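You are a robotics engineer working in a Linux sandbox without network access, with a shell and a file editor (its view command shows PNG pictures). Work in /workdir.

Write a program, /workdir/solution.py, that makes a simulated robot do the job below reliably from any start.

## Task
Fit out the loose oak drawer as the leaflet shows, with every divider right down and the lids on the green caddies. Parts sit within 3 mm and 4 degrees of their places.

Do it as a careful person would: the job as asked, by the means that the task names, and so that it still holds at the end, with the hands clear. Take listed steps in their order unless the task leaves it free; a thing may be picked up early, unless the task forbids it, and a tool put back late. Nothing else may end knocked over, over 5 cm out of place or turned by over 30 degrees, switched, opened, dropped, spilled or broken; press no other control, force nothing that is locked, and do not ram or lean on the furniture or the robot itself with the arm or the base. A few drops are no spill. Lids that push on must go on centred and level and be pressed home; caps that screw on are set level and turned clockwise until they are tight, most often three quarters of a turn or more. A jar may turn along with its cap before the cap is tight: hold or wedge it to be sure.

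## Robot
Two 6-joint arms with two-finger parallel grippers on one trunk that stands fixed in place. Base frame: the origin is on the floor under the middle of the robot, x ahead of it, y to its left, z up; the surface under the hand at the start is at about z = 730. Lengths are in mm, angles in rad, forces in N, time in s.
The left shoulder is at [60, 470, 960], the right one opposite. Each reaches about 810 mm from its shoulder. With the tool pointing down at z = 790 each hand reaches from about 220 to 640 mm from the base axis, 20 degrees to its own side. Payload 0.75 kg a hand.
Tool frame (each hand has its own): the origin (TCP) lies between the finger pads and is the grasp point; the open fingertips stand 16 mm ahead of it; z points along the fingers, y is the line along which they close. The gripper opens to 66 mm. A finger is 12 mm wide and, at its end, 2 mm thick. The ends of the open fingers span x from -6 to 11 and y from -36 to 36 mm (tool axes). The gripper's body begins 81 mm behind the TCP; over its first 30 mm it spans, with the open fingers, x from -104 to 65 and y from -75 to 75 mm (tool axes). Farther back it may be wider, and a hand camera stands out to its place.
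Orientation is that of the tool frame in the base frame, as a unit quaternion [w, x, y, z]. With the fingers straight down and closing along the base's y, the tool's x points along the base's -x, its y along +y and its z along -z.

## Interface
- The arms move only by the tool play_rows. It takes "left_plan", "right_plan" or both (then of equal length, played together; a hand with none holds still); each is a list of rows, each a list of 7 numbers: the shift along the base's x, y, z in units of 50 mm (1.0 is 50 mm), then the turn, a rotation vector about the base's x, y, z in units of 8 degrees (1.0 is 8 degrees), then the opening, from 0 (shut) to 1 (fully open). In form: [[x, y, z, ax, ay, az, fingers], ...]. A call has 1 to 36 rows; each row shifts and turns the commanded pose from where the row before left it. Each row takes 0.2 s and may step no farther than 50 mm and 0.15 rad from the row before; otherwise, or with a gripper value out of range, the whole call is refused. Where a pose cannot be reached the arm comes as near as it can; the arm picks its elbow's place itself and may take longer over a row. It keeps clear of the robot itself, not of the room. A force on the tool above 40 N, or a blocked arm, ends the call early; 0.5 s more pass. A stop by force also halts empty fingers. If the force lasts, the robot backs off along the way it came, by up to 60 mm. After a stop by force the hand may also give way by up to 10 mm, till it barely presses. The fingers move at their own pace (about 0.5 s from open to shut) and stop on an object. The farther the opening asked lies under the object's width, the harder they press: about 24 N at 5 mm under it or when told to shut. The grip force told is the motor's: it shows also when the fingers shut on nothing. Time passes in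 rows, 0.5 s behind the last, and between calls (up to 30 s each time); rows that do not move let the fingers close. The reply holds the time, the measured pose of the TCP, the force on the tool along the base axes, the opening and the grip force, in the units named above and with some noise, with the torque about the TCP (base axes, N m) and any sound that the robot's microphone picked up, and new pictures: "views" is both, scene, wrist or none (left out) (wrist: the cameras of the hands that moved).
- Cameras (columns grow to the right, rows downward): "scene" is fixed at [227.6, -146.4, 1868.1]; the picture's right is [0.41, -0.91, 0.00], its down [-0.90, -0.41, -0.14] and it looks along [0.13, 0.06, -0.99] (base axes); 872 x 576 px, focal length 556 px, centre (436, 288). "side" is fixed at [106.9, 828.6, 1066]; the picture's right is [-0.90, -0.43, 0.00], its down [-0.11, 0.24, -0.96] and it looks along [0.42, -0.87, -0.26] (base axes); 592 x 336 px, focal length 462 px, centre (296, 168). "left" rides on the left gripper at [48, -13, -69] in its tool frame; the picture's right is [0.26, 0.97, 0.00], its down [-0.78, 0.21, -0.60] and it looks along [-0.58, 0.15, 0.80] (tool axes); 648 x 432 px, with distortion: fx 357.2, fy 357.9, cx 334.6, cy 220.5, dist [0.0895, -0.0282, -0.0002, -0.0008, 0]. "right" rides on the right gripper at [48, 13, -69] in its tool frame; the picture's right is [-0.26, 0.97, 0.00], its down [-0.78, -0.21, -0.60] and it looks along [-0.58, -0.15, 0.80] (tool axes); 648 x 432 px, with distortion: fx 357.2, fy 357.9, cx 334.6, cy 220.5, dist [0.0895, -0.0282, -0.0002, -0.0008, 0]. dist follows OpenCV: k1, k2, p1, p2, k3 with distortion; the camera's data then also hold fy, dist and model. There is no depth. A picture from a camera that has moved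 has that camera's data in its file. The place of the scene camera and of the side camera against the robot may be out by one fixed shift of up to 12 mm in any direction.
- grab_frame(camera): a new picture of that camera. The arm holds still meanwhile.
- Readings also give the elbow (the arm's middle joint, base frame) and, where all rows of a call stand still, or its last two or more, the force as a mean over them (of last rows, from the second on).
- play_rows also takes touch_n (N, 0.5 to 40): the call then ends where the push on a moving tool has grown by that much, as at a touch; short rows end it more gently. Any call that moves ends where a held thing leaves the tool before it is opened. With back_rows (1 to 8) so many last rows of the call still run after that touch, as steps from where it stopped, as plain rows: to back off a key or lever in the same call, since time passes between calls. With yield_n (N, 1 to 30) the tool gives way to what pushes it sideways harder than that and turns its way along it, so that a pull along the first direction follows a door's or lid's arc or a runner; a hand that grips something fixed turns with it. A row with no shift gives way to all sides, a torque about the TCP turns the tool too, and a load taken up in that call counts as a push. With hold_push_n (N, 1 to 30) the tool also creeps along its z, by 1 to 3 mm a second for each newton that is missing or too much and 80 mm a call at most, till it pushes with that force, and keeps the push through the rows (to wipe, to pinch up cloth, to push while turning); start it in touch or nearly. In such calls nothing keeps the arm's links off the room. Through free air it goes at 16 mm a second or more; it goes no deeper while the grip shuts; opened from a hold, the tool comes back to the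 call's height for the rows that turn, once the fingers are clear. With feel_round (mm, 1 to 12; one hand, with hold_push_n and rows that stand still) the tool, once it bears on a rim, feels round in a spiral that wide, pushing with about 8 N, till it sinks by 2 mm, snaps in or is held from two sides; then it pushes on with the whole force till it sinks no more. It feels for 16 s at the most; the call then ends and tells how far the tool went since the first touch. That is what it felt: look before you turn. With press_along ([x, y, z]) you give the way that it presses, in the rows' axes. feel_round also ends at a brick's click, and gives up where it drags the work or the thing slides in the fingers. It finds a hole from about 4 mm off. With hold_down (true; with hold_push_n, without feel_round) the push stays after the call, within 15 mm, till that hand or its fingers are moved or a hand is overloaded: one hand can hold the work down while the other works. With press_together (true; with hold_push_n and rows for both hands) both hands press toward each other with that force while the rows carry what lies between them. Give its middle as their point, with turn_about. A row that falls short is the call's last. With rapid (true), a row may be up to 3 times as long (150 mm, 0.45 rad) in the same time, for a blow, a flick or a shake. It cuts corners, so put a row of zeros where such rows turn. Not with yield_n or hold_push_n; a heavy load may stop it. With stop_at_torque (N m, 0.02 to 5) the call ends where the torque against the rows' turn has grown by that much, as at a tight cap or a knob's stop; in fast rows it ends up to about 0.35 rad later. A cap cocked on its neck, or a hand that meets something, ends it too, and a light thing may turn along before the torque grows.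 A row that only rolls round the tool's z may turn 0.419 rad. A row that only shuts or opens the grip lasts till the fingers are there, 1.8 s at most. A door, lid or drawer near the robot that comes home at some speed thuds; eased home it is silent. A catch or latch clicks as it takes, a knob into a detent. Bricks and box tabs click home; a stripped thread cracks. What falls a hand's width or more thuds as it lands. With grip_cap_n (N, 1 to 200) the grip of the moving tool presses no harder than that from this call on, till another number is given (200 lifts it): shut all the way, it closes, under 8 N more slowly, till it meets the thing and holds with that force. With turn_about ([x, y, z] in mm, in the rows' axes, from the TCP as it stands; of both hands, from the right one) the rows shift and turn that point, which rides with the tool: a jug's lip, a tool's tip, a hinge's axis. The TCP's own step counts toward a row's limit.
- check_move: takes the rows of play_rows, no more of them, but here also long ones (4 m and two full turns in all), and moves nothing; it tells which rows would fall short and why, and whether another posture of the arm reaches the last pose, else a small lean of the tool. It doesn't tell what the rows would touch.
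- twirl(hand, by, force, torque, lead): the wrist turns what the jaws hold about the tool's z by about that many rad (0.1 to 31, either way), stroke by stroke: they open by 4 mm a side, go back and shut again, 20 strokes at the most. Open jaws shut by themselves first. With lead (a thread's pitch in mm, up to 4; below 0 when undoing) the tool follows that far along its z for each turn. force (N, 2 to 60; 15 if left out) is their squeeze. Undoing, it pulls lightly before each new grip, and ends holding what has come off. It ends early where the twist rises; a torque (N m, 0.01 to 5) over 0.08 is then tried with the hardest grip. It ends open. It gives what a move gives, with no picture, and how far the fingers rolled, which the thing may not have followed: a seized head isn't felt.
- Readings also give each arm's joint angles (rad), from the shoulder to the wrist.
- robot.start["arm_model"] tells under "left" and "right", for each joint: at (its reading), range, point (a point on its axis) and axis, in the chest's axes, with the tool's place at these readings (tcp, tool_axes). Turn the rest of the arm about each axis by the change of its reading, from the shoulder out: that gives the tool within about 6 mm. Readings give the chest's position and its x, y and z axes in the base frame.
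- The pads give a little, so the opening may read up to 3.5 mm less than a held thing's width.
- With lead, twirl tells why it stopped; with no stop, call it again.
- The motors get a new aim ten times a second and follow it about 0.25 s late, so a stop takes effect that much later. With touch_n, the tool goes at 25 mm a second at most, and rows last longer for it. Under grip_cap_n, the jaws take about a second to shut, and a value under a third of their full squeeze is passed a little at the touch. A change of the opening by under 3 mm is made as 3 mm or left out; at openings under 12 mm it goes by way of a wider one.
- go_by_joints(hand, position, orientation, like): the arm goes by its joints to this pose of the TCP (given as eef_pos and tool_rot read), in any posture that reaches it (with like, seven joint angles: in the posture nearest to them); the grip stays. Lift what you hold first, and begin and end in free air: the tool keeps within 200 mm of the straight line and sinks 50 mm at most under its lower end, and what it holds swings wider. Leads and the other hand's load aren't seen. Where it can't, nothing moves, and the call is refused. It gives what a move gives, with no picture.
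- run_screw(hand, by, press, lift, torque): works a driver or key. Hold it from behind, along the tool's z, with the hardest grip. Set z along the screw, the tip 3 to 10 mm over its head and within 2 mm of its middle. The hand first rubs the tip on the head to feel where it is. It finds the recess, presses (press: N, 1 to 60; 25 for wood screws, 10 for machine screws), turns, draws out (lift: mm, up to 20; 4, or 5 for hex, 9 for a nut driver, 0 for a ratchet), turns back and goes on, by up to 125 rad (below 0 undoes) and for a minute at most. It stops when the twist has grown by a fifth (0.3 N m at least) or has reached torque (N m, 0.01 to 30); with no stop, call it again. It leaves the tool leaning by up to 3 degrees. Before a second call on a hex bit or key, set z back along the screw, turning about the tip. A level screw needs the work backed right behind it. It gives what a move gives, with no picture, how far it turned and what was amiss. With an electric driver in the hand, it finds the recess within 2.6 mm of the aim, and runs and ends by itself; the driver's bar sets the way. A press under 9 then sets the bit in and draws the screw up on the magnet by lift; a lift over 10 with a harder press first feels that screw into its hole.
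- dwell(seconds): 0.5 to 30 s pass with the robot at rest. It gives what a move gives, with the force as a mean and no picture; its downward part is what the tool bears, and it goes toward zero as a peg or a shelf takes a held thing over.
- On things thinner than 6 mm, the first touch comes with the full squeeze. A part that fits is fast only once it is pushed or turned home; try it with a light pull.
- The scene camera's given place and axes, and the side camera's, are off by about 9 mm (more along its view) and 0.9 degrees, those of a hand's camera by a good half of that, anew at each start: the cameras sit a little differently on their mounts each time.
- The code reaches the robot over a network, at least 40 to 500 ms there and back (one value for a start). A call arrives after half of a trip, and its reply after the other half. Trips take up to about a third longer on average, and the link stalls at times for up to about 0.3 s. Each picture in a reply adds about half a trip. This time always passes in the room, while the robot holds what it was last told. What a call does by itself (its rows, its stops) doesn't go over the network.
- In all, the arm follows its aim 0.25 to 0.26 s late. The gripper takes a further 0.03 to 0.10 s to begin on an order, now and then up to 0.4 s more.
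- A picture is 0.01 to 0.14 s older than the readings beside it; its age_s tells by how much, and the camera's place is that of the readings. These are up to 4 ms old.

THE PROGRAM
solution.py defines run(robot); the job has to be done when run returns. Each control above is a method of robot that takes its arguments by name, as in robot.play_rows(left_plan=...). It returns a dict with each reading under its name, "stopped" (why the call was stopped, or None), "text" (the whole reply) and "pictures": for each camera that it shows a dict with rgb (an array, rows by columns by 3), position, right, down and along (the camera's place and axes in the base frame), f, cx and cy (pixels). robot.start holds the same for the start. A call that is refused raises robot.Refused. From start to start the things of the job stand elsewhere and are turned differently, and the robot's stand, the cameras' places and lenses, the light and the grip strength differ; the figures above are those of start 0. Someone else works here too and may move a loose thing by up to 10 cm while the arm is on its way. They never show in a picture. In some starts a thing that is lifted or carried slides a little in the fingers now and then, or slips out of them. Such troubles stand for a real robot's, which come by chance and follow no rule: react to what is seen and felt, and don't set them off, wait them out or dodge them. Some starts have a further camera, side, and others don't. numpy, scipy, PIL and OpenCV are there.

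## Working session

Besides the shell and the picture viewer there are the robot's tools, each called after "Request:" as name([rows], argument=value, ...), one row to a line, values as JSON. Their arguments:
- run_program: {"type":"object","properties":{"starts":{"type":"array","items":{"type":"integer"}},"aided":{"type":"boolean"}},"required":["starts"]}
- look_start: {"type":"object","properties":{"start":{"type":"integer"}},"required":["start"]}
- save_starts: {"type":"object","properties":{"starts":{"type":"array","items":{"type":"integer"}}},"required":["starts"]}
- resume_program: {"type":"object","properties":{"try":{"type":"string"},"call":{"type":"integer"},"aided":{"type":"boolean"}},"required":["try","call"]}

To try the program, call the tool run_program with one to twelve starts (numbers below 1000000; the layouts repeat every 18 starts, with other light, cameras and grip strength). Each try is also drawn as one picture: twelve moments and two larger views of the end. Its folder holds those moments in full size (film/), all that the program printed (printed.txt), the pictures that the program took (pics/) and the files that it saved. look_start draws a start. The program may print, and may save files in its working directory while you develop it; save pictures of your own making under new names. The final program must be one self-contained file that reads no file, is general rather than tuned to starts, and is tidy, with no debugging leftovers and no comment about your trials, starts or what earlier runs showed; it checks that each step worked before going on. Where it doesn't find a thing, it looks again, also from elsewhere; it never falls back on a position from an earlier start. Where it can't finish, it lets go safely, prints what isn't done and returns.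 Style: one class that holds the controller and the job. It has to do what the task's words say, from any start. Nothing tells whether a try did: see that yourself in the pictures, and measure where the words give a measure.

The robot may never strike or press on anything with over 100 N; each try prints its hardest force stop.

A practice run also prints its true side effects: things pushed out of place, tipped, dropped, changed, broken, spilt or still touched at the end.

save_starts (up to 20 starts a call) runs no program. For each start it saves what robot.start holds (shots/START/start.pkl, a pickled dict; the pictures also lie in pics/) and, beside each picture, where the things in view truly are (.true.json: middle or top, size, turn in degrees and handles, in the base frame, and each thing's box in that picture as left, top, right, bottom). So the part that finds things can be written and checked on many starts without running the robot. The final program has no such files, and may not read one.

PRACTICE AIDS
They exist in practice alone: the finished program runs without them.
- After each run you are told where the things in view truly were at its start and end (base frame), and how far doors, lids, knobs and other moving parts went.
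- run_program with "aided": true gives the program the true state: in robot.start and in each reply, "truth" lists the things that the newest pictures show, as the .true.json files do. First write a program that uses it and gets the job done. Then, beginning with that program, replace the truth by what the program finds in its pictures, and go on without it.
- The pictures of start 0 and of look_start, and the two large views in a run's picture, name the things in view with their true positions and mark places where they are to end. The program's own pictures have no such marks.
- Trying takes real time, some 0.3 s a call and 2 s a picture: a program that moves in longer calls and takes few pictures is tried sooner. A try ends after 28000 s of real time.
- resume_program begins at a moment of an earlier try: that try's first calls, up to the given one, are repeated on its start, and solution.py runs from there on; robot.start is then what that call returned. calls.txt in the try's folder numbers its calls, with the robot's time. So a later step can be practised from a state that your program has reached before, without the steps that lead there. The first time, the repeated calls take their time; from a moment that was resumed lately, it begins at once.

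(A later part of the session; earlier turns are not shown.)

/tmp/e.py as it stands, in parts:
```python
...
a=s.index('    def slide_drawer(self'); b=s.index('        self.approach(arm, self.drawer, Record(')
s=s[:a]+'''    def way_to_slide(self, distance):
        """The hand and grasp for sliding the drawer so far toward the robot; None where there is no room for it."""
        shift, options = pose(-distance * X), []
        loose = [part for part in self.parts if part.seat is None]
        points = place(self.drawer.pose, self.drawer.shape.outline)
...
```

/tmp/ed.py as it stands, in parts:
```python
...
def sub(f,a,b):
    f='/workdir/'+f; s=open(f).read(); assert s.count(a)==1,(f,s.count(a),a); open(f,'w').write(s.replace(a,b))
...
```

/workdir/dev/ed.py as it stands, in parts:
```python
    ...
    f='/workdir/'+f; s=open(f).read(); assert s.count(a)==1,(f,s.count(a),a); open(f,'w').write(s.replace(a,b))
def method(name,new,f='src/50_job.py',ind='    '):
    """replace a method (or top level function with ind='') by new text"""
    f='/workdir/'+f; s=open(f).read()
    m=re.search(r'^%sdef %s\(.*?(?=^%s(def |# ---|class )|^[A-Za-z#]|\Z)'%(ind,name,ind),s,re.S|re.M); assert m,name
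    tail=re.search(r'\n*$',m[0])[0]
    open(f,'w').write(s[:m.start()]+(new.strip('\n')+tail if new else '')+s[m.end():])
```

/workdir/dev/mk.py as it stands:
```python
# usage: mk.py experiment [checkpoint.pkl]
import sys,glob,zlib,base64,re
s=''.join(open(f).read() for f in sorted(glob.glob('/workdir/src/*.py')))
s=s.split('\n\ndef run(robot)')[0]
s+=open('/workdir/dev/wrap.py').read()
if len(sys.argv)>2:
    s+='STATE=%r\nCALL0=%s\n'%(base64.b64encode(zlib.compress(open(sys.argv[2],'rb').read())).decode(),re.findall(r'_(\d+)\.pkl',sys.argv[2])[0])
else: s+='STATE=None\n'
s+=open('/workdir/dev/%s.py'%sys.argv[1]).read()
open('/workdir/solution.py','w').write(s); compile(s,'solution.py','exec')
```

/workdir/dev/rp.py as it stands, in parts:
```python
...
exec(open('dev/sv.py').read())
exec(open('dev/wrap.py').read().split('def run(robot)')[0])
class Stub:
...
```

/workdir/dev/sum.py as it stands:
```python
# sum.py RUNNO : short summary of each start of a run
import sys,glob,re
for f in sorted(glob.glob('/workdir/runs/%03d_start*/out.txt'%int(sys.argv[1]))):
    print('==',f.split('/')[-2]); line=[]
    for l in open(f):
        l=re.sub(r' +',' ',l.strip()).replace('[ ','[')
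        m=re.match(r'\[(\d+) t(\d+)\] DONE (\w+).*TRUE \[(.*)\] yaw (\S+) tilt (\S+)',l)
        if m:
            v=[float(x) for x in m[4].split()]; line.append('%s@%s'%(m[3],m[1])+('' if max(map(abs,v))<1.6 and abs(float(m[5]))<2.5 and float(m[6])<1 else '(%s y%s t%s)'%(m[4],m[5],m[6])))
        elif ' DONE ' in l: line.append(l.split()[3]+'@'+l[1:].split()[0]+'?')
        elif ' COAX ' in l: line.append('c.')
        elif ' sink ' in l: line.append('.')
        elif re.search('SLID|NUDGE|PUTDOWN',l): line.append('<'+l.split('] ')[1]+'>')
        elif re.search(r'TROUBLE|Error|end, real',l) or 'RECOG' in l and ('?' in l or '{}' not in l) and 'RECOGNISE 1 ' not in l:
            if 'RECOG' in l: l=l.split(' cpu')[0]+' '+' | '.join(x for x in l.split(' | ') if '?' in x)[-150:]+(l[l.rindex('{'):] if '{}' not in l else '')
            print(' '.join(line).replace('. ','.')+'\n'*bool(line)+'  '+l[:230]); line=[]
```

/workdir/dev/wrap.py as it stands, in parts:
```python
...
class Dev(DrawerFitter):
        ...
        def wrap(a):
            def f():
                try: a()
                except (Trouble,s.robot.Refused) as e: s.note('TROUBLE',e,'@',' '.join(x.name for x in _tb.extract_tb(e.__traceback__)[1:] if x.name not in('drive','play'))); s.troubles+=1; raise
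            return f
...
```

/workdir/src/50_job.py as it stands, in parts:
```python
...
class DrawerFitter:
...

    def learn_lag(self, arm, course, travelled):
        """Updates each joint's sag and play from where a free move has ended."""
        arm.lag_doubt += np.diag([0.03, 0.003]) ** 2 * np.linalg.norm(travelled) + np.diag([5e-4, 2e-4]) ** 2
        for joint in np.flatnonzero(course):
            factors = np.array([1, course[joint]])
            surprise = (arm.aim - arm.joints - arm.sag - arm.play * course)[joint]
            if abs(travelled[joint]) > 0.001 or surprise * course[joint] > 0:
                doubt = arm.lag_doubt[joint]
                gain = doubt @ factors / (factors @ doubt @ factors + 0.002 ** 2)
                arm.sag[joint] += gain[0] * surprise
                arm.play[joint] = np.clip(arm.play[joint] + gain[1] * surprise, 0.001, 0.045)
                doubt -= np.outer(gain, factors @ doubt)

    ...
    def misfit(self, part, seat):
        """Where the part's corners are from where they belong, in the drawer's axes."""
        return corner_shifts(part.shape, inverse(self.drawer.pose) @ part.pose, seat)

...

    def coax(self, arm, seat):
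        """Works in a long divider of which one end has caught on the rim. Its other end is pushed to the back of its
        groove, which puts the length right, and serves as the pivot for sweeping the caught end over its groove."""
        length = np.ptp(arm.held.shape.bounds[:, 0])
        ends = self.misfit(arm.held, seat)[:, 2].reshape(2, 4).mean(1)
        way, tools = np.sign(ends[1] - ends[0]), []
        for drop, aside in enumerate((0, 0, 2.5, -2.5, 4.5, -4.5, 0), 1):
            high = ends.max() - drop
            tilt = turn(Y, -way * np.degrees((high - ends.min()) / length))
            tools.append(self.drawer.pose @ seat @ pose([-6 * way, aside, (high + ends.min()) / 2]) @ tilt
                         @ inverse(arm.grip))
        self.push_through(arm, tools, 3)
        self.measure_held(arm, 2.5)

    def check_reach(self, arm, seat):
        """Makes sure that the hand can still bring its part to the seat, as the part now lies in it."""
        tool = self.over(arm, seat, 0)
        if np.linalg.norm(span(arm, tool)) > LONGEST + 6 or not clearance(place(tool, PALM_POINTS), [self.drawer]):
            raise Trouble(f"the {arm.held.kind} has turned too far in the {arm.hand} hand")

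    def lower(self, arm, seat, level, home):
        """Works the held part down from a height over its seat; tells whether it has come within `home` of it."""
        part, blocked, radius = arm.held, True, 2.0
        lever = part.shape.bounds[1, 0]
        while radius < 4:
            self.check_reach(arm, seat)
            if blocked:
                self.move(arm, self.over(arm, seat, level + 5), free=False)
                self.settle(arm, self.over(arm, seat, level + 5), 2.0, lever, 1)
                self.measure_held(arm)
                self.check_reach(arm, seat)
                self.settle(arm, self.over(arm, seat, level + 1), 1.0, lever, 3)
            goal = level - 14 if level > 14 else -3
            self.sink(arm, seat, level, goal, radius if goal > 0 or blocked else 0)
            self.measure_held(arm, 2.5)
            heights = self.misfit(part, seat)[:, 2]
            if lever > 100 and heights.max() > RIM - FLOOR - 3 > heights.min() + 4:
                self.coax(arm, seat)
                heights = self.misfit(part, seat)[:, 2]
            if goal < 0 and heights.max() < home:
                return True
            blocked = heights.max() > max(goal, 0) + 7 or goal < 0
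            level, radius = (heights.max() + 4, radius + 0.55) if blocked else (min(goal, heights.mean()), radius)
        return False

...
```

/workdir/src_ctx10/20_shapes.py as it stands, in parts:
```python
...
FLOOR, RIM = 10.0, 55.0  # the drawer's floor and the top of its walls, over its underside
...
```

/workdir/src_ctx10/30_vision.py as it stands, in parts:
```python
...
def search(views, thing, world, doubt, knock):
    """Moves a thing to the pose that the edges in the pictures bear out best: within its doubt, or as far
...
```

```bash
cd /workdir && cat > dev/t59.py <<'EOF'
# sinks and blocks for each kind
import sys,re,glob,collections,numpy as np
S=collections.defaultdict(list)
for pat in sys.argv[1:]:
  for r in sorted(glob.glob('/workdir/runs/%s*/out.txt'%pat)):
    kind=None
    for l in open(r):
        m=re.search(r'PUT (.*) (left|right)',l)
        if m: kind=m[1].replace('one-slot','lane').replace('green ','').replace('walnut ',''); cur=[]; S[kind].append(cur)
        m=re.search(r'sink \[(.*?)\]',l)
        if m and kind: cur.append([float(x) for x in m[1].split()])
for k,v in S.items():
    v=[c for c in v if c]; print(k,len(v),'sinks',dict(sorted(collections.Counter(len(c) for c in v).items())))
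    print('   blocked at',collections.Counter(int(round(a[0]/7)*7) for c in v for a,b in zip(c,c[1:]) if b[0]>a[1]+3))
EOF
python3 dev/t59.py 023 024 025 026 028
```

```text
lane divider 60 sinks {1: 1, 3: 2, 4: 40, 5: 5, 6: 6, 7: 2, 9: 2, 12: 1, 14: 1}
   blocked at Counter({49: 43, 42: 4, 35: 1, 21: 1})
long divider 20 sinks {4: 14, 5: 3, 6: 2, 12: 1}
   blocked at Counter({49: 11, 56: 6, 21: 1})
short divider 38 sinks {3: 1, 4: 31, 5: 3, 6: 2, 10: 1}
   blocked at Counter({49: 8, 21: 3})
caddy 76 sinks {4: 68, 5: 4, 6: 3, 8: 1}
   blocked at Counter({35: 6, 49: 4, 42: 1, 21: 1})
lid 42 sinks {1: 27, 2: 8, 3: 1, 5: 1, 12: 5}
   blocked at Counter({14: 41, 7: 27})
```

```bash
cd /workdir && cat > /tmp/e1.py <<'EOF'
exec(open('dev/ed.py').read())
F='src/50_job.py'
s=open(F).read()
a=s.index('    def coax('); b=s.index('    def check_reach(')
open(F,'w').write(s[:a]+s[b:])
sub(F,'''            if lever > 100 and heights.max() > RIM - FLOOR - 3 > heights.min() + 4:
                self.coax(arm, seat)
                heights = self.misfit(part, seat)[:, 2]
''','')
sub(F,'''arm.held, True, 2.0''','''arm.held, True, 0.5''')
sub(F,'''while radius < 4:''','''while radius < 3:''')
sub(F,'''radius + 0.55''','''radius + 0.6''')
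s=open('dev/wrap.py').read()
a=s.index('    def coax('); b=s.index('    def learn_lag(')
open('dev/wrap.py','w').write(s[:a]+s[b:])
EOF
python3 /tmp/e1.py && cat src/25_arm.py src/35_planning.py
```

```text
# ---------------------------------------------------------------- the arm

SIDE = {"left": -1, "right": 1}
OTHER = {"left": "right", "right": "left"}
DOWN = turn(Y, 180)      # fingers straight down, closing along the base's y
FULL_OPENING, TIP = 66.0, 16.0
UPPER_ARM, FOREARM, HAND = np.array([60.0, 0, 300]), 300.0, 199.7
LONGEST = 588.0          # the greatest distance from shoulder to wrist that is used; the arm is straight at 606
STIFFNESS = np.array([145, 300, 300, 50, 90, 6]) * 1e3   # of the joints, N mm a rad
ERROR_SIZES = np.r_[0.025, 0.025, 0.03, 0.05, 0.05, 0.04, 20, 20, 8, 7, 7, 7, np.radians([1, 1, 1])]   # see make_arm
JOINT_RANGE = np.array([[-2.9, -1.7, 0.1, -2.85, 0.25, -2.85], [2.9, 1.16, 2.9, 2.85, 2.1, 2.85]])


def shoulder(hand):
    return np.array([60.0, -470.0 * SIDE[hand], 960.0])


def links(hand, joints):
    """The frames of the six joints, then that of the tool."""
    angles = np.degrees(joints) * [SIDE[hand], 1, 1, SIDE[hand], 1, SIDE[hand]]
    frames = [pose(shoulder(hand))]
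    for shift, axis, angle in zip((0 * Z, 0 * Z, UPPER_ARM, FOREARM * Z, 0 * Z, 0 * Z), (Z, Y, Y, Z, Y, Z), angles):
        frames.append(frames[-1] @ pose(shift) @ turn(axis, angle))
    return frames[1:] + [frames[-1] @ pose(HAND * Z)]


def joints_for(hand, tool):
    """Joint angles for a tool pose, with the elbow up."""
    upper, lean = np.linalg.norm(UPPER_ARM), np.arctan2(UPPER_ARM[0], UPPER_ARM[2])
    span = tool[:3, 3] - HAND * tool[:3, 2] - shoulder(hand)
    bend = np.arccos(np.clip((span @ span - upper ** 2 - FOREARM ** 2) / (2 * upper * FOREARM), -1, 1))
    swing = np.arctan2(span[1], span[0])
    lift = np.arctan2(np.hypot(*span[:2]), span[2]) - np.arctan2(FOREARM * np.sin(bend), upper + FOREARM * np.cos(bend))
    rest = (turn(Z, np.degrees(swing)) @ turn(Y, np.degrees(lift + bend)))[:3, :3].T @ tool[:3, :3]
    roll, pitch, twist = np.arctan2(rest[1, 2], rest[0, 2]), np.arccos(rest[2, 2]), np.arctan2(rest[2, 1], -rest[2, 0])
    return np.array([swing * SIDE[hand], lift - lean, bend + lean, roll * SIDE[hand], pitch, twist * SIDE[hand]])


def make_arm(hand, reading, mount):
    """All that is known of one arm.

    `errors` are what the readings get wrong: six joint angles, the shoulder's place and the camera's mount.
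    A joint trails its `aim` by `sag`, and by `play` more in the direction that it last moved."""
    joints = joints_for(hand, reading)
    return Record(hand=hand, mount=mount, joints=joints, goal=joints, aim=joints, opening=FULL_OPENING,
                  errors=np.zeros(15), error_doubt=np.diag(ERROR_SIZES ** 2), looks=0,
                  sag=np.zeros(6), play=np.array([3.5, 22, 7, 4, 4, 4.5]) / 1e3,
                  lag_doubt=np.array([np.diag([0.015, size]) ** 2 for size in (0.002, 0.008, 0.004, 0.003, 0.003, 0.002)]),
                  held=None, grasp=None, grip=None, lens=None)


def tool_at(arm, joints, errors=None):
    """Where the tool truly is at these readings."""
    errors = arm.errors if errors is None else errors
    return pose(errors[6:9]) @ links(arm.hand, joints + errors[:6])[-1]


def camera_at(arm, tool, errors=None):
    return tool @ moved(arm.mount, (arm.errors if errors is None else errors)[9:])


def expect(view):
    """Places a hand camera's view by what is known of its arm's errors, and tells how it moves with each of them."""
    arm = view.arm
    *shifted, view.expected = (camera_at(arm, tool_at(arm, view.joints, errors), errors)
                               for errors in arm.errors + 1e-5 * np.eye(16, 15))
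    view.levers = np.array([offset(camera, view.expected) for camera in shifted]).T / 1e-5
    view.pose, view.doubt = view.expected, view.levers @ arm.error_doubt @ view.levers.T + spread(0.7, 0.13)


def calibrate(view):
    """Corrects an arm's errors by where its camera has turned out to be, if the picture bears that out."""
    if view.agree > 0.62 and view.seen > 60:
        arm = view.arm
        gain = arm.error_doubt @ view.levers.T @ np.linalg.inv(view.doubt)
        change = gain @ offset(view.pose, view.expected)
        arm.errors = arm.errors + change
        arm.error_doubt += np.diag((0.08 * change) ** 2) - gain @ (view.doubt - view.covariance) @ gain.T
        arm.error_doubt[:9, :9] += np.diag([0.0004] * 6 + [0.15] * 3) ** 2
        arm.looks += 1


def give(arm, force):
    """How far the joints have to be led on for the tool to push with this force, and no other."""
    spots = np.array([tool_at(arm, joints)[:3, 3] for joints in arm.joints + 1e-5 * np.eye(7, 6)])
    return (spots[:-1] - spots[-1]) @ force / 1e-5 / STIFFNESS


def readings_for(arm, tool):
    """The joint readings that put the tool there, or as near to there as the arm can safely stretch."""
    *level, up = span(arm, tool)
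    excess = np.hypot(*level) - np.sqrt(max((LONGEST + 4) ** 2 - up ** 2, 0))
    shift = arm.errors[6:9] + unit(np.r_[level, 0]) * max(excess, 0)
    return joints_for(arm.hand, pose(-shift) @ tool) - arm.errors[:6]


def span(arm, tool):
    """From the shoulder to the wrist."""
    return tool[:3, 3] - HAND * tool[:3, 2] - shoulder(arm.hand) - arm.errors[6:9]


def strain(arm, tool):
    """How awkward a tool pose is for the arm; infinite where it is out of reach."""
    length = np.linalg.norm(span(arm, tool))
    if not 230 < length < LONGEST or tool[2, 2] > 0.15:
        return np.inf
    joints = readings_for(arm, tool)
    margin = np.minimum(joints - JOINT_RANGE[0], JOINT_RANGE[1] - joints)[3:].min()
    if (np.clip(joints, *JOINT_RANGE) != joints).any():
        return np.inf
    return (max(length - 530, 0) / 45) ** 2 + (max(0.3 - margin, 0) / 0.25) ** 2


def raised(tool, height):
    """The tool pose, lifted if it is under a height."""
    return pose(Z * max(height - tool[2, 3], 0)) @ tool


# ---------------------------------------------------------------- the room that a hand needs

# Cross-sections of a finger, from the tip back: z, then from and to in x, and in y outward from its pad.
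FINGER = np.array([[TIP, -3, 7, 0, 2], [-20, -19, 21, 3, 17], [-44, -25, 27, 5, 25], [-70, -19, 19, 7, 25]])
PALM = np.array([corners(limits) for limits in ((-32, 34, -76, 76, -106, -70), (30, 68, -26, 26, -88, -64),
                                                (-106, -25, -24, 24, -134, -88), (-36, 36, -36, 36, -225, -100))])
PALM_POINTS = skin(PALM, 16)
FOREARM_BOX = corners((-45, 45, -45, 45, -45, FOREARM + 45))
TRUNK = np.array([corners(limits) for limits in ((-300, 216, -700, 700, 0, 838), (-60, 190, 345, 595, 0, 1010),
                                                 (-60, 190, -595, -345, 0, 1010))])


def finger_sections(depths):
    return np.array([np.interp(-np.asarray(depths, float), -FINGER[:, 0], column) for column in FINGER.T]).T


FINGER_POINTS = np.concatenate([block(np.linspace(x0, x1, 3 + int((x1 - x0) / 14)), (y0, y1), [z]) for z, x0, x1, y0, y1
                                in finger_sections([16, 12, 8, 3, -2, -8, -14, -20, -28, -36, -44, -53, -62])])


def hand_points(opening):
    """Points on the hand's surface, in tool axes."""
    finger = FINGER_POINTS + Y * opening / 2
    return np.r_[finger, finger * [1, -1, 1], PALM_POINTS]


def hand_obstacle(tool, opening):
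    """The hand as a thing for the other one to keep clear of."""
    sections = finger_sections([16, 10, 4, -4, -12, -20, -32, -44, -70])
    boxes = [corners((min(a[1], b[1]), max(a[2], b[2]), -b[4] - opening / 2, b[4] + opening / 2, b[0], a[0]))
             for a, b in zip(sections, sections[1:])]
    return obstacle(np.r_[boxes, PALM], tool)


def obstacle(boxes, where):
    return make_thing(Record(kind="obstacle", solids=boxes, boxes=boxes, materials=np.full(len(boxes), UNKNOWN),
                             bounds=np.array([boxes[:, 0].min(0), boxes[:, 1].max(0)])), where)



def forearm_frame(arm, tool):
    return pose(arm.errors[6:9]) @ links(arm.hand, readings_for(arm, tool) + arm.errors[:6])[2]


def arm_hulls(arm, tool, opening):
    """Point sets in the base frame whose convex hulls cover the arm."""
    finger = np.concatenate([block((x0, x1), (y0, 1.3 * y1), [z]) for z, x0, x1, y0, y1 in FINGER]) + Y * opening / 2
    hulls = [place(tool, hull) for hull in (finger, finger * [1, -1, 1], *(block(*box.T) for box in PALM))]
    forearm = place(forearm_frame(arm, tool), block(*FOREARM_BOX.T))
    return hulls + [forearm, np.r_[forearm[::2], shoulder(arm.hand) + block(*[(-55, 55)] * 3)]]


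def clearance(points, things, enough=30.0):
    """The least distance from the points to the things, up to `enough`."""
    for thing in things:
        local = place(inverse(thing.pose), points)
        local = local[((local > thing.shape.bounds[0] - enough) & (local < thing.shape.bounds[1] + enough)).all(1)]
        if len(local):
            gaps = np.maximum(thing.shape.solids[:, None, 0] - local, local - thing.shape.solids[:, None, 1])
            enough = min(enough, np.sqrt((np.maximum(gaps, 0) ** 2).sum(2).min()))
            if enough == 0:
                break
    return enough


# ---------------------------------------------------------------- grasps and routes

HAND_OVER_COST, SLIDE_COST = 2.5, 2.5


def holds_on(shape):
    """The boxes by which a part can be pinched, each with the axis across the pads, a way for the fingers to come
    in, how deep they reach, a cost, and how much wider than the box they may open."""
    def holds(box, across, ways, depth, cost=0.0, twist=0, spare=FULL_OPENING):
        return [Record(box=box, across=across, inward=way, depth=depth, cost=cost, twist=turn(Z, twist), spare=spare)
                for way in ways if way @ across == 0]

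    body, any_way = shape.solids[0], (X, -X, Y, -Y, Z, -Z)
    if shape.kind == "lid":
        found = [holds(body, Y, any_way, 12, 4, twist) for twist in (0, 90)]
        found += [holds(shape.solids[-1], Y, [-Z], 13, twist % 90 / 150, twist) for twist in (0, 45, 90, 135)]
    elif shape.kind.endswith("caddy"):
        found = [holds(body, Y, any_way, 12, 0, twist) for twist in (0, 90)]
        found += [holds(corners((-27, 27, 22, 27, -29, 29)), Y, [-Z], 18, 0.3, twist) for twist in (0, 90, 180, 270)]
    else:
        found = [holds(body, Y, any_way, 18), holds(body, Z, (Y, -Y), 6.5, 1.5)]
        if shape.kind == "short divider":
            found += [holds(body, Y, any_way, 12, 0.5), holds(body, Y, any_way, 8, 3)]
        middles, (z, *_) = zip(*NOTCHES[shape.kind])
        ends = np.sort([*body[:, 0], *np.add(middles, GROOVE), *np.subtract(middles, GROOVE)]).reshape(-1, 2)
        found += [holds(corners((*tooth, -4, 4, z - 8, z + 8)), X, (Y, -Y), depth, cost, spare=7)    # by a notch
                  for tooth in ends if np.ptp(tooth) < 56 for depth, cost in ((6.5, 4), (4, 6))]
    return sum(found, [])


def grasps_on(shape):
    """The ways to pinch a part: the tool's pose in the part's frame, the width between the pads and a cost."""
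    grasps, itself, is_divider = [], [obstacle(shape.boxes, np.eye(4))], shape.kind in NOTCHES
    for hold in holds_on(shape):
        along = np.cross(hold.across, hold.inward)
        width, height, length = np.ptp(hold.box, axis=0) @ np.abs([hold.across, hold.inward, along]).T
        depth, room = min(hold.depth, height + 3), int(length / 2 - 14)
        by_notch, is_knob = hold.spare < FULL_OPENING, shape.kind == "lid" and width < 20
        shifts = np.linspace(-room, room, 5 + 2 * (room // 55)) if length > 60 else (-2, 0, 2) if by_notch else [0]
        leans = (0, -6, 6, -14, 14, -24, 24) if by_notch else (0, -12, 12, -24, 24, -34, 34, -45, 45)
        for shift, lean, side in itertools.product(shifts, leans, (-1, 1)):
            sine, cosine = np.sin(np.radians(lean)), np.cos(np.radians(lean))
            approach = hold.inward * cosine + along * sine
            pad = hold.box.mean(0) + along * shift + hold.inward * (depth - height / 2 - 4 * cosine - 5 * abs(sine))
            axes = np.c_[np.cross(side * hold.across, approach), side * hold.across, approach]
            tool = hold.twist @ pose(pad - (TIP - 4) * approach - 2 * axes[:, 0], axes)
            patch = pad + block((-6, 0, 6), (-1, 1), [0]) @ [along, hold.across * (width / 2 - 1), hold.inward]
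            on_wood = ((patch[:, None] >= shape.boxes[:, 0]) & (patch[:, None] <= shape.boxes[:, 1])).all(2).any(1)
            fingers_clear = is_knob or clearance(place(tool, hand_points(width + 2)), itself) > 0.5
            if (on_wood.all() or not is_divider or by_notch) and fingers_clear and (
                    clearance(place(tool, PALM_POINTS), itself) > 7):
                cost = hold.cost + (shift / 90) ** 2 + (lean / 40) ** 2
                grasps.append(Record(pose=tool, width=width, depth=depth, cost=cost, spare=hold.spare,
                                     plain=lean in (0, -34, 34) and cost < 3.2 and depth > 11.5 + is_divider))
    return grasps


def lined_up(grasp, miss, share=0.0):
    """A part's pose in the tool's frame when the tool is off its grasp by `miss`; the pads leave only a share
    of what lies across them."""
    return inverse(grasp.pose @ moved(np.eye(4), offset(miss, np.eye(4)) * np.resize([1, share], 6)))


def stance_cost(arm, tool, opening, obstacles):
    """What it costs to have the hand there, coming from behind it or from above."""
    cost = strain(arm, tool)
    if cost == np.inf or tool[2, 2] > -0.6 or strain(arm, pose(20 * Z) @ tool) == np.inf:
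        return np.inf
    room = clearance(place(tool, hand_points(opening)), obstacles, 6)
    if room < 0.8:
        return np.inf
    behind = np.r_[place(tool, PALM_POINTS), place(tool @ pose(-30 * Z), hand_points(opening))]
    room_behind = clearance(behind, obstacles, 15)
    return np.inf if room_behind < 4 else cost + (1 - room / 6) ** 2 + 2 * (1 - room_behind / 15) ** 2


def askew(part, grasp, roll, yaw):
    """A grasp on a divider's faces with the hand turned off them, so that the closing fingers right the part.
    Gives the tool's pose in the part's frame and the room that the part takes between the pads."""
    mouth = pose((TIP - grasp.depth) * Z)
    tool = grasp.pose @ mouth @ turn(X, roll) @ turn(Z, yaw) @ inverse(mouth)
    points = place(inverse(tool), part.shape.skin)
    across = points[(np.abs(points[:, 0] - 2) < 7 + 0.45 * (TIP - points[:, 2])) & (points[:, 2] < TIP + 2), 1]
    return tool @ pose(Y * (across.min() + across.max()) / 2), np.ptp(across)


def ways_to_pick(arms, part, grasps, obstacles, rough=False):
    """For each hand and grasp that can take the part: the cost, the tool's pose on the part and the opening."""
    ways = {}
    for arm, (index, grasp) in itertools.product(arms.values(), enumerate(grasps)):
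        nominal = part.pose @ grasp.pose
        if nominal[2, 2] > -0.2 or np.linalg.norm(span(arm, nominal)) > LONGEST + 140 * rough:
            continue
        skews = itertools.product((0, -14, 14, -26, 26, -36, 36, -45, 45), (0, -20, 20, -40, 40))
        best = Record(cost=np.inf)
        for roll, yaw in skews if rough and grasp.width == 8 else [(0, 0)]:
            extra = grasp.cost / 2 + bool(roll or yaw) * (1.5 + (roll / 25) ** 2 + (yaw / 25) ** 2)
            if extra > best.cost or np.linalg.norm(span(arm, nominal @ turn(X, roll) @ turn(Z, yaw))) > LONGEST + 10:
                continue
            tool, width = askew(part, grasp, roll, yaw) if roll or yaw else (grasp.pose, grasp.width)
            tested = part.pose @ tool @ pose(-3 * Z * (grasp.depth < 5))    # a shallow grasp may find its own depth
            for spare, risk in ((22, 0), (9, 0.7)):
                opening = min(width + min(spare, grasp.spare), FULL_OPENING)
                cost = stance_cost(arm, tested, opening, obstacles) + extra + risk
                if cost < best.cost:
                    best = ways[arm.hand, index] = Record(cost=cost, tool=tool, opening=opening)
    return ways


def ways_to_put(arms, grasps, targets, obstacles):
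    """For each hand and grasp that can bring the part to one of the target poses: the cost and that target."""
    ways = {}
    for arm, (index, grasp), target in itertools.product(arms.values(), enumerate(grasps), targets):
        cost = stance_cost(arm, target.pose @ grasp.pose, grasp.width + 8, obstacles) + grasp.cost
        if cost < ways.get((arm.hand, index), Record(cost=np.inf)).cost:
            ways[arm.hand, index] = Record(cost=cost, target=target)
    return ways


def fit_together(given, taken):
    """Whether two hands have room to hold a part by these two grasps at once."""
    if given.pose[:3, 2] @ taken.pose[:3, 2] > 0.75 and np.linalg.norm(given.pose[:3, 3] - taken.pose[:3, 3]) < 70:
        return False
    return clearance(place(taken.pose, hand_points(taken.width + 16)), [hand_obstacle(given.pose, given.width + 16)], 9) == 9


def meeting(giver, given, taker, taken):
    """The pose in which a part can pass from one grasp to another, or None."""
    wrists = {arm.hand: place(grasp, -HAND * Z) for arm, grasp in ((giver, given), (taker, taken))}
    left = unit(wrists["left"] - wrists["right"])
    up = -given[:3, 2] - taken[:3, 2] + 0.05 * given[:3, 0]
    up = unit(up - left * (left @ up))
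    level = inverse(pose((given[:3, 3] + taken[:3, 3]) / 2, np.c_[np.cross(left, up), left, up]))
    best, least = None, np.inf
    for ahead, yaw, pitch in itertools.product((330, 390), (0, -25, 25), (0, -25)):
        where = pose([ahead, 0, BOARD_TOP + 215]) @ turn(Z, yaw) @ turn(Y, pitch) @ level
        cost = (abs(yaw) + abs(pitch)) / 100
        for (arm, grasp), back in itertools.product(((giver, given), (taker, taken)), (0, 55)):
            cost += strain(arm, where @ grasp @ pose(-back * Z)) if cost < least else 0
        if cost < least:
            best, least = where, cost
    return best


def find_route(arms, grasps, starts, ends):
    """The cheapest series of holds (hand, grasp) that leads from a start to an end by hand-overs, and its cost."""
    def rest(hold):
        return ends[hold].cost if hold in ends else HAND_OVER_COST + cheapest[hold[0]]

    cheapest = {hand: min([way.cost + HAND_OVER_COST * (hold[0] == hand) for hold, way in ends.items()] + [np.inf])
                for hand in arms}
    queue = sorted((way.cost + rest(hold), way.cost, (hold,)) for hold, way in starts.items())
    reached, tries = set(), 0
    while queue and ends and tries < 8000:
        total, cost, route = heapq.heappop(queue)
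        hand, index = route[-1]
        if route[-1] in reached:
            continue
        if len(route) > 1:
            tries += 1
            giver, given, taken = arms[route[-2][0]], grasps[route[-2][1]], grasps[index]
            if not fit_together(given, taken) or meeting(giver, given.pose, arms[hand], taken.pose) is None:
                continue
        if route[-1] in ends:
            return route, total
        reached.add(route[-1])
        for hold in itertools.product([OTHER[hand]], range(len(grasps))):
            if hold in ends or grasps[hold[1]].plain and len(route) < 3:
                onward = cost + HAND_OVER_COST + (0 if hold in ends else grasps[hold[1]].cost / 2)
                heapq.heappush(queue, (onward + rest(hold), onward, route + (hold,)))
    return None, np.inf
```

```bash
cd /workdir && python3 - <<'EOF'
s=open('src/25_arm.py').read().replace('\n\n\n\ndef forearm_frame','\n\n\ndef forearm_frame'); open('src/25_arm.py','w').write(s)
EOF
python3 dev/mk.py x0 && timeout 500 python3 dev/dry.py 3 2>&1 | tail -5
```

```text
3 la lr 3.8 | lo lr 3.2 | <70> | sh r 3.9*14 43s
```

Request:
run_program(starts=[52,38,45,40], aided=true)

```text
start 52: the program ran to its end; ended at 1364 s after 548 calls; force stops 0; side effects: none; picture: runs/029_start52/film.png
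truly, at the start (base frame, mm): lane divider middle [517.0, 275.0, 759.0], turned 0.0 degrees; one-slot divider middle [517.0, 165.0, 759.0], turned 0.0 degrees; lane divider middle [517.0, 220.0, 759.0], turned 0.0 degrees; long walnut divider middle [476.0, 351.0, 755.0], turned 171.0 degrees; short walnut divider middle [557.0, -290.0, 755.0], turned 124.0 degrees; short walnut divider middle [630.0, -375.0, 759.0], turned 0.0 degrees; painted caddy middle [346.0, -289.0, 768.0], turned 98.0 degrees; walnut caddy middle [673.0, -435.0, 768.0], turned 164.0 degrees; walnut caddy middle [373.0, -420.0, 768.0], turned -122.0 degrees; painted caddy middle [570.0, -521.0, 768.0], turned -89.0 degrees; caddy lid middle [410.0, -563.0, 752.0], turned -119.0 degrees; caddy lid middle [594.0, -434.0, 754.0], turned 105.0 degrees; loose oak drawer middle [520.0, -74.0, 789.0], turned -180.0 degrees; drawer kit board middle [525.0, -90.0, 741.0], turned -90.0 degrees
truly, at the end (base frame, mm): lane divider middle [462.0, -91.0, 765.0], turned -89.0 degrees; one-slot divider middle [528.0, -90.0, 765.0], turned -89.0 degrees; lane divider middle [593.0, -89.0, 765.0], turned -89.0 degrees; long walnut divider middle [529.0, -164.0, 765.0], turned -179.0 degrees; short walnut divider middle [620.0, -58.0, 765.0], turned -178.0 degrees; short walnut divider middle [435.0, -62.0, 765.0], turned 2.0 degrees; painted caddy middle [432.0, -198.0, 778.0], turned -90.0 degrees; walnut caddy middle [498.0, -197.0, 778.0], turned -179.0 degrees; walnut caddy middle [562.0, -197.0, 778.0], turned -178.0 degrees; painted caddy middle [627.0, -195.0, 778.0], turned 2.0 degrees; caddy lid middle [432.0, -199.0, 815.0], turned 0.0 degrees; caddy lid middle [627.0, -195.0, 815.0],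 turned -178.0 degrees
truly, parts that move: way bar (green end pushed in: it drives in; red: o slides from -5 (shut) to 5 (open) mm: 5 at the start, 5 to 5 on the way, 5 at the end; electric cross screwdriver shaft turns from 0 (shut) to 360 (open) degrees: 0 at the start, 0 to 0 on the way, 0 at the end
The drawer is fitted out.

start 38: the program ran to its end; ended at 1162 s after 471 calls; force stops 0; side effects: none; picture: runs/029_start38/film.png
truly, at the start (base frame, mm): lane divider middle [417.0, 425.0, 759.0], turned 0.0 degrees; one-slot divider middle [417.0, 315.0, 759.0], turned 0.0 degrees; lane divider middle [417.0, 370.0, 759.0], turned 0.0 degrees; long walnut divider middle [417.0, 480.0, 759.0], turned 0.0 degrees; short walnut divider middle [582.0, -159.0, 755.0], turned 60.0 degrees; short walnut divider middle [474.0, -254.0, 755.0], turned -40.0 degrees; painted caddy middle [291.0, -231.0, 768.0], turned -71.0 degrees; walnut caddy middle [305.0, -327.0, 768.0], turned -19.0 degrees; walnut caddy middle [372.0, -214.0, 768.0], turned -159.0 degrees; painted caddy middle [527.0, -419.0, 765.0], turned -123.0 degrees; caddy lid middle [398.0, -366.0, 754.0], turned 137.0 degrees; caddy lid middle [495.0, -325.0, 754.0], turned -82.0 degrees; loose oak drawer middle [420.0, 76.0, 789.0], turned -180.0 degrees; drawer kit board middle [425.0, 60.0, 741.0], turned -90.0 degrees; electric cross screwdriver middle [679.0, -167.0, 889.0], turned -90.0 degrees
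truly, at the end (base frame, mm): lane divider middle [355.0, 52.0, 765.0], turned -90.0 degrees; one-slot divider middle [421.0, 52.0, 765.0], turned -90.0 degrees; lane divider middle [485.0, 52.0, 765.0], turned -90.0 degrees; long walnut divider middle [420.0, -22.0, 765.0], turned -180.0 degrees; short walnut divider middle [513.0, 82.0, 765.0], turned -180.0 degrees; short walnut divider middle [328.0, 82.0, 765.0], turned 0.0 degrees; painted caddy middle [323.0, -55.0, 778.0], turned 0.0 degrees; walnut caddy middle [388.0, -56.0, 778.0], turned 0.0 degrees; walnut caddy middle [452.0, -55.0, 778.0], turned 90.0 degrees; painted caddy middle [516.0, -55.0, 778.0], turned -90.0 degrees; caddy lid middle [323.0, -55.0, 815.0], turned 180.0 degrees; caddy lid middle [516.0, -55.0, 815.0], turned -180.0 degrees
truly, parts that move: way bar (green end pushed in: it drives in; red: o slides from -5 (shut) to 5 (open) mm: 5 at the start, 5 to 5 on the way, 5 at the end; electric cross screwdriver shaft turns from 0 (shut) to 360 (open) degrees: 0 at the start, 0 to 0 on the way, 0 at the end
The drawer is fitted out.

start 45: the program ran to its end; ended at 1401 s after 553 calls; force stops 0; side effects: none; picture: runs/029_start45/film.png
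truly, at the start (base frame, mm): lane divider middle [567.0, 325.0, 759.0], turned 0.0 degrees; one-slot divider middle [567.0, 215.0, 759.0], turned 0.0 degrees; lane divider middle [567.0, 270.0, 759.0], turned 0.0 degrees; long walnut divider middle [567.0, 380.0, 759.0], turned 0.0 degrees; short walnut divider middle [706.0, -234.0, 755.0], turned -6.0 degrees; short walnut divider middle [736.0, -334.0, 755.0], turned 70.0 degrees; painted caddy middle [514.0, -238.0, 768.0], turned -85.0 degrees; walnut caddy middle [394.0, -351.0, 768.0], turned 169.0 degrees; walnut caddy middle [422.0, -459.0, 768.0], turned 67.0 degrees; painted caddy middle [481.0, -335.0, 768.0], turned 177.0 degrees; caddy lid middle [553.0, -511.0, 752.0], turned 116.0 degrees; caddy lid middle [638.0, -404.0, 754.0], turned 20.0 degrees; loose oak drawer middle [570.0, -24.0, 789.0], turned -180.0 degrees; drawer kit board middle [575.0, -40.0, 741.0], turned -90.0 degrees
truly, at the end (base frame, mm): lane divider middle [504.0, -41.0, 765.0], turned -90.0 degrees; one-slot divider middle [569.0, -41.0, 765.0], turned -90.0 degrees; lane divider middle [634.0, -41.0, 765.0], turned -90.0 degrees; long walnut divider middle [569.0, -115.0, 765.0], turned -180.0 degrees; short walnut divider middle [661.0, -10.0, 765.0], turned -180.0 degrees; short walnut divider middle [476.0, -12.0, 765.0], turned 0.0 degrees; painted caddy middle [471.0, -148.0, 778.0], turned 90.0 degrees; walnut caddy middle [535.0, -149.0, 778.0], turned -90.0 degrees; walnut caddy middle [600.0, -149.0, 778.0], turned -90.0 degrees; painted caddy middle [665.0, -148.0, 778.0], turned 0.0 degrees; caddy lid middle [664.0, -147.0, 815.0], turned 90.0 degrees; caddy lid middle [471.0, -148.0, 815.0], turned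 0.0 degrees
truly, parts that move: way bar (green end pushed in: it drives in; red: o slides from -5 (shut) to 5 (open) mm: 5 at the start, 5 to 5 on the way, 5 at the end; electric cross screwdriver shaft turns from 0 (shut) to 360 (open) degrees: 0 at the start, 0 to 0 on the way, 0 at the end
The drawer is fitted out.

start 40: the program ran to its end; ended at 1727 s after 656 calls; force stops 0; side effects: none; picture: runs/029_start40/film.png
truly, at the start (base frame, mm): lane divider middle [517.0, 325.0, 759.0], turned 0.0 degrees; one-slot divider middle [517.0, 215.0, 759.0], turned 0.0 degrees; lane divider middle [517.0, 270.0, 759.0], turned 0.0 degrees; long walnut divider middle [517.0, 380.0, 759.0], turned 0.0 degrees; short walnut divider middle [727.0, -218.0, 746.0], turned -87.0 degrees; short walnut divider middle [630.0, -325.0, 759.0], turned 0.0 degrees; painted caddy middle [573.0, -252.0, 768.0], turned 114.0 degrees; walnut caddy middle [397.0, -369.0, 768.0], turned 81.0 degrees; walnut caddy middle [491.0, -247.0, 768.0], turned -162.0 degrees; painted caddy middle [385.0, -452.0, 768.0], turned -3.0 degrees; caddy lid middle [504.0, -453.0, 754.0], turned 37.0 degrees; caddy lid middle [582.0, -383.0, 754.0], turned 91.0 degrees; loose oak drawer middle [520.0, -25.0, 789.0], turned 180.0 degrees; drawer kit board middle [525.0, -40.0, 741.0], turned -90.0 degrees
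truly, at the end (base frame, mm): lane divider middle [460.0, -41.0, 765.0], turned -87.0 degrees; one-slot divider middle [525.0, -39.0, 765.0], turned -87.0 degrees; lane divider middle [589.0, -35.0, 765.0], turned -87.0 degrees; long walnut divider middle [528.0, -112.0, 765.0], turned -177.0 degrees; short walnut divider middle [431.0, -13.0, 765.0], turned 3.0 degrees; short walnut divider middle [616.0, -4.0, 765.0], turned -178.0 degrees; painted caddy middle [432.0, -150.0, 778.0], turned -177.0 degrees; walnut caddy middle [562.0, -144.0, 778.0], turned 93.0 degrees; walnut caddy middle [498.0, -145.0, 778.0], turned -87.0 degrees; painted caddy middle [628.0, -139.0, 778.0], turned -87.0 degrees; caddy lid middle [629.0, -139.0, 815.0], turned 92.0 degrees; caddy lid middle [431.0, -150.0, 815.0], turned 93.0 degrees
truly, parts that move: way bar (green end pushed in: it drives in; red: o slides from -5 (shut) to 5 (open) mm: 5 at the start, 5 to 5 on the way, 5 at the end; electric cross screwdriver shaft turns from 0 (shut) to 360 (open) degrees: 0 at the start, 0 to 0 on the way, 0 at the end
Trouble: the left arm was stopped: stopped in row 7 (left hand): the held thing left the tool; the commanded pose is now the measured one.
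Trouble: the left arm was stopped: stopped in row 7 (left hand): the held thing left the tool; the commanded pose is now the measured one.
Trouble: the right hand has missed the walnut caddy.
The drawer is fitted out.
```

```bash
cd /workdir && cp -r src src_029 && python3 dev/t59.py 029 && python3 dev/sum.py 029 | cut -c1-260
```

```text
lane divider 12 sinks {4: 4, 5: 3, 6: 5}
   blocked at Counter({49: 12, 21: 1})
long divider 4 sinks {4: 4}
   blocked at Counter()
short divider 8 sinks {4: 4, 5: 2, 6: 1, 7: 1}
   blocked at Counter({49: 5, 21: 3})
caddy 16 sinks {3: 1, 4: 11, 5: 3, 7: 1}
   blocked at Counter({35: 5, 49: 1})
lid 8 sinks {1: 8}
   blocked at Counter()
== 029_start38
.....one@71 .....lane@108 ....lane@140 ....long@174 ....short@224 ....short@257 .......green@309 .....green@347 ....walnut@377 ....walnut@408(0.5 -2.0. y0.0 t0.0) .lid@438(-0.3 -2.5 0.5 y0.0 t0.0) .lid@466(0.3 -1.6 0.5 y0.1 t0.0)
  [471 t1162] end, real 1634 s, cpu 254 s, MB 873
== 029_start40
  [29 t114] RECOGNISE 13 short? 732,-204,745 t1 0.86/61 m2.4 | short? 635,-311,759 t0 0.92/123 m0.8 {}
  [33 t156] RECOGNISE 15 short? 634,-310,759 t1 0.89/191 m1.9 {}
....one@80
  [91 t335] TROUBLE the left arm was stopped: stopped in row 7 (left hand): the held thing left the tool; the commanded pose is now the measured one @ fill_all fill fill take move
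  [108 t387] TROUBLE the left arm was stopped: stopped in row 7 (left hand): the held thing left the tool; the commanded pose is now the measured one @ fill_all fill fill take move
<SLID 120 drawn 124 yaw -2.9> ......lane@185 .....lane@227 ....long@279 .......short@368(-0.6 2.1 0. y0.0 t0.0) <SLID -119 drawn -4 yaw 2.0> .....short@454 .....green@493(-0.1 1.7 0. y0.0 t0.0) ...green@521(-2.5 -0.9 0. y0.0 t0.0)
  [529 t1412] TROUBLE the right hand has missed the walnut caddy @ fill_all fill fill take note_hold note_hold
....walnut@569 ....walnut@599 .lid@622 .lid@649
  [656 t1727] end, real 2161 s, cpu 345 s, MB 796
== 029_start45
  [21 t91] RECOGNISE 9 lid? 548,-519,744 t16 0.77/60 | short? 705,-246,755 t1 0.88/90 m1.3 {}
<SLID 131 drawn 126 yaw -2.9> ......one@84 ......lane@147 ....lane@177 ....long@227 ....short@295 ....short@328 ....green@361(-2.8 -1.8 0. y0.0 t0.0) ....green@393 ....walnut@429(-1.9 -1.0. y0.0 t0.0) .....walnut@471(-1.9 -1.3 0. y0.0 t0.0) .lid@500 <SLID -126
  [553 t1401] end, real 1859 s, cpu 252 s, MB 700
== 029_start52
  [27 t112] RECOGNISE 12 lid? 415,-556,744 t15 0.92/55 | green? 348,-285,770 t1 0.86/60 | short? 634,-368,759 t0 0.93/120 m1.1 {}
......one@100 ......lane@159 ....lane@206 ....long@252 <SLID 130 drawn 127 yaw -1.0> ......short@310 <SLID -127 drawn -7 yaw 1.7> .....short@366 ....green@398 ....green@428 ....walnut@457 ....walnut@489 .lid@516 .lid@540
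  [548 t1364] end, real 1824 s, cpu 268 s, MB 824
```

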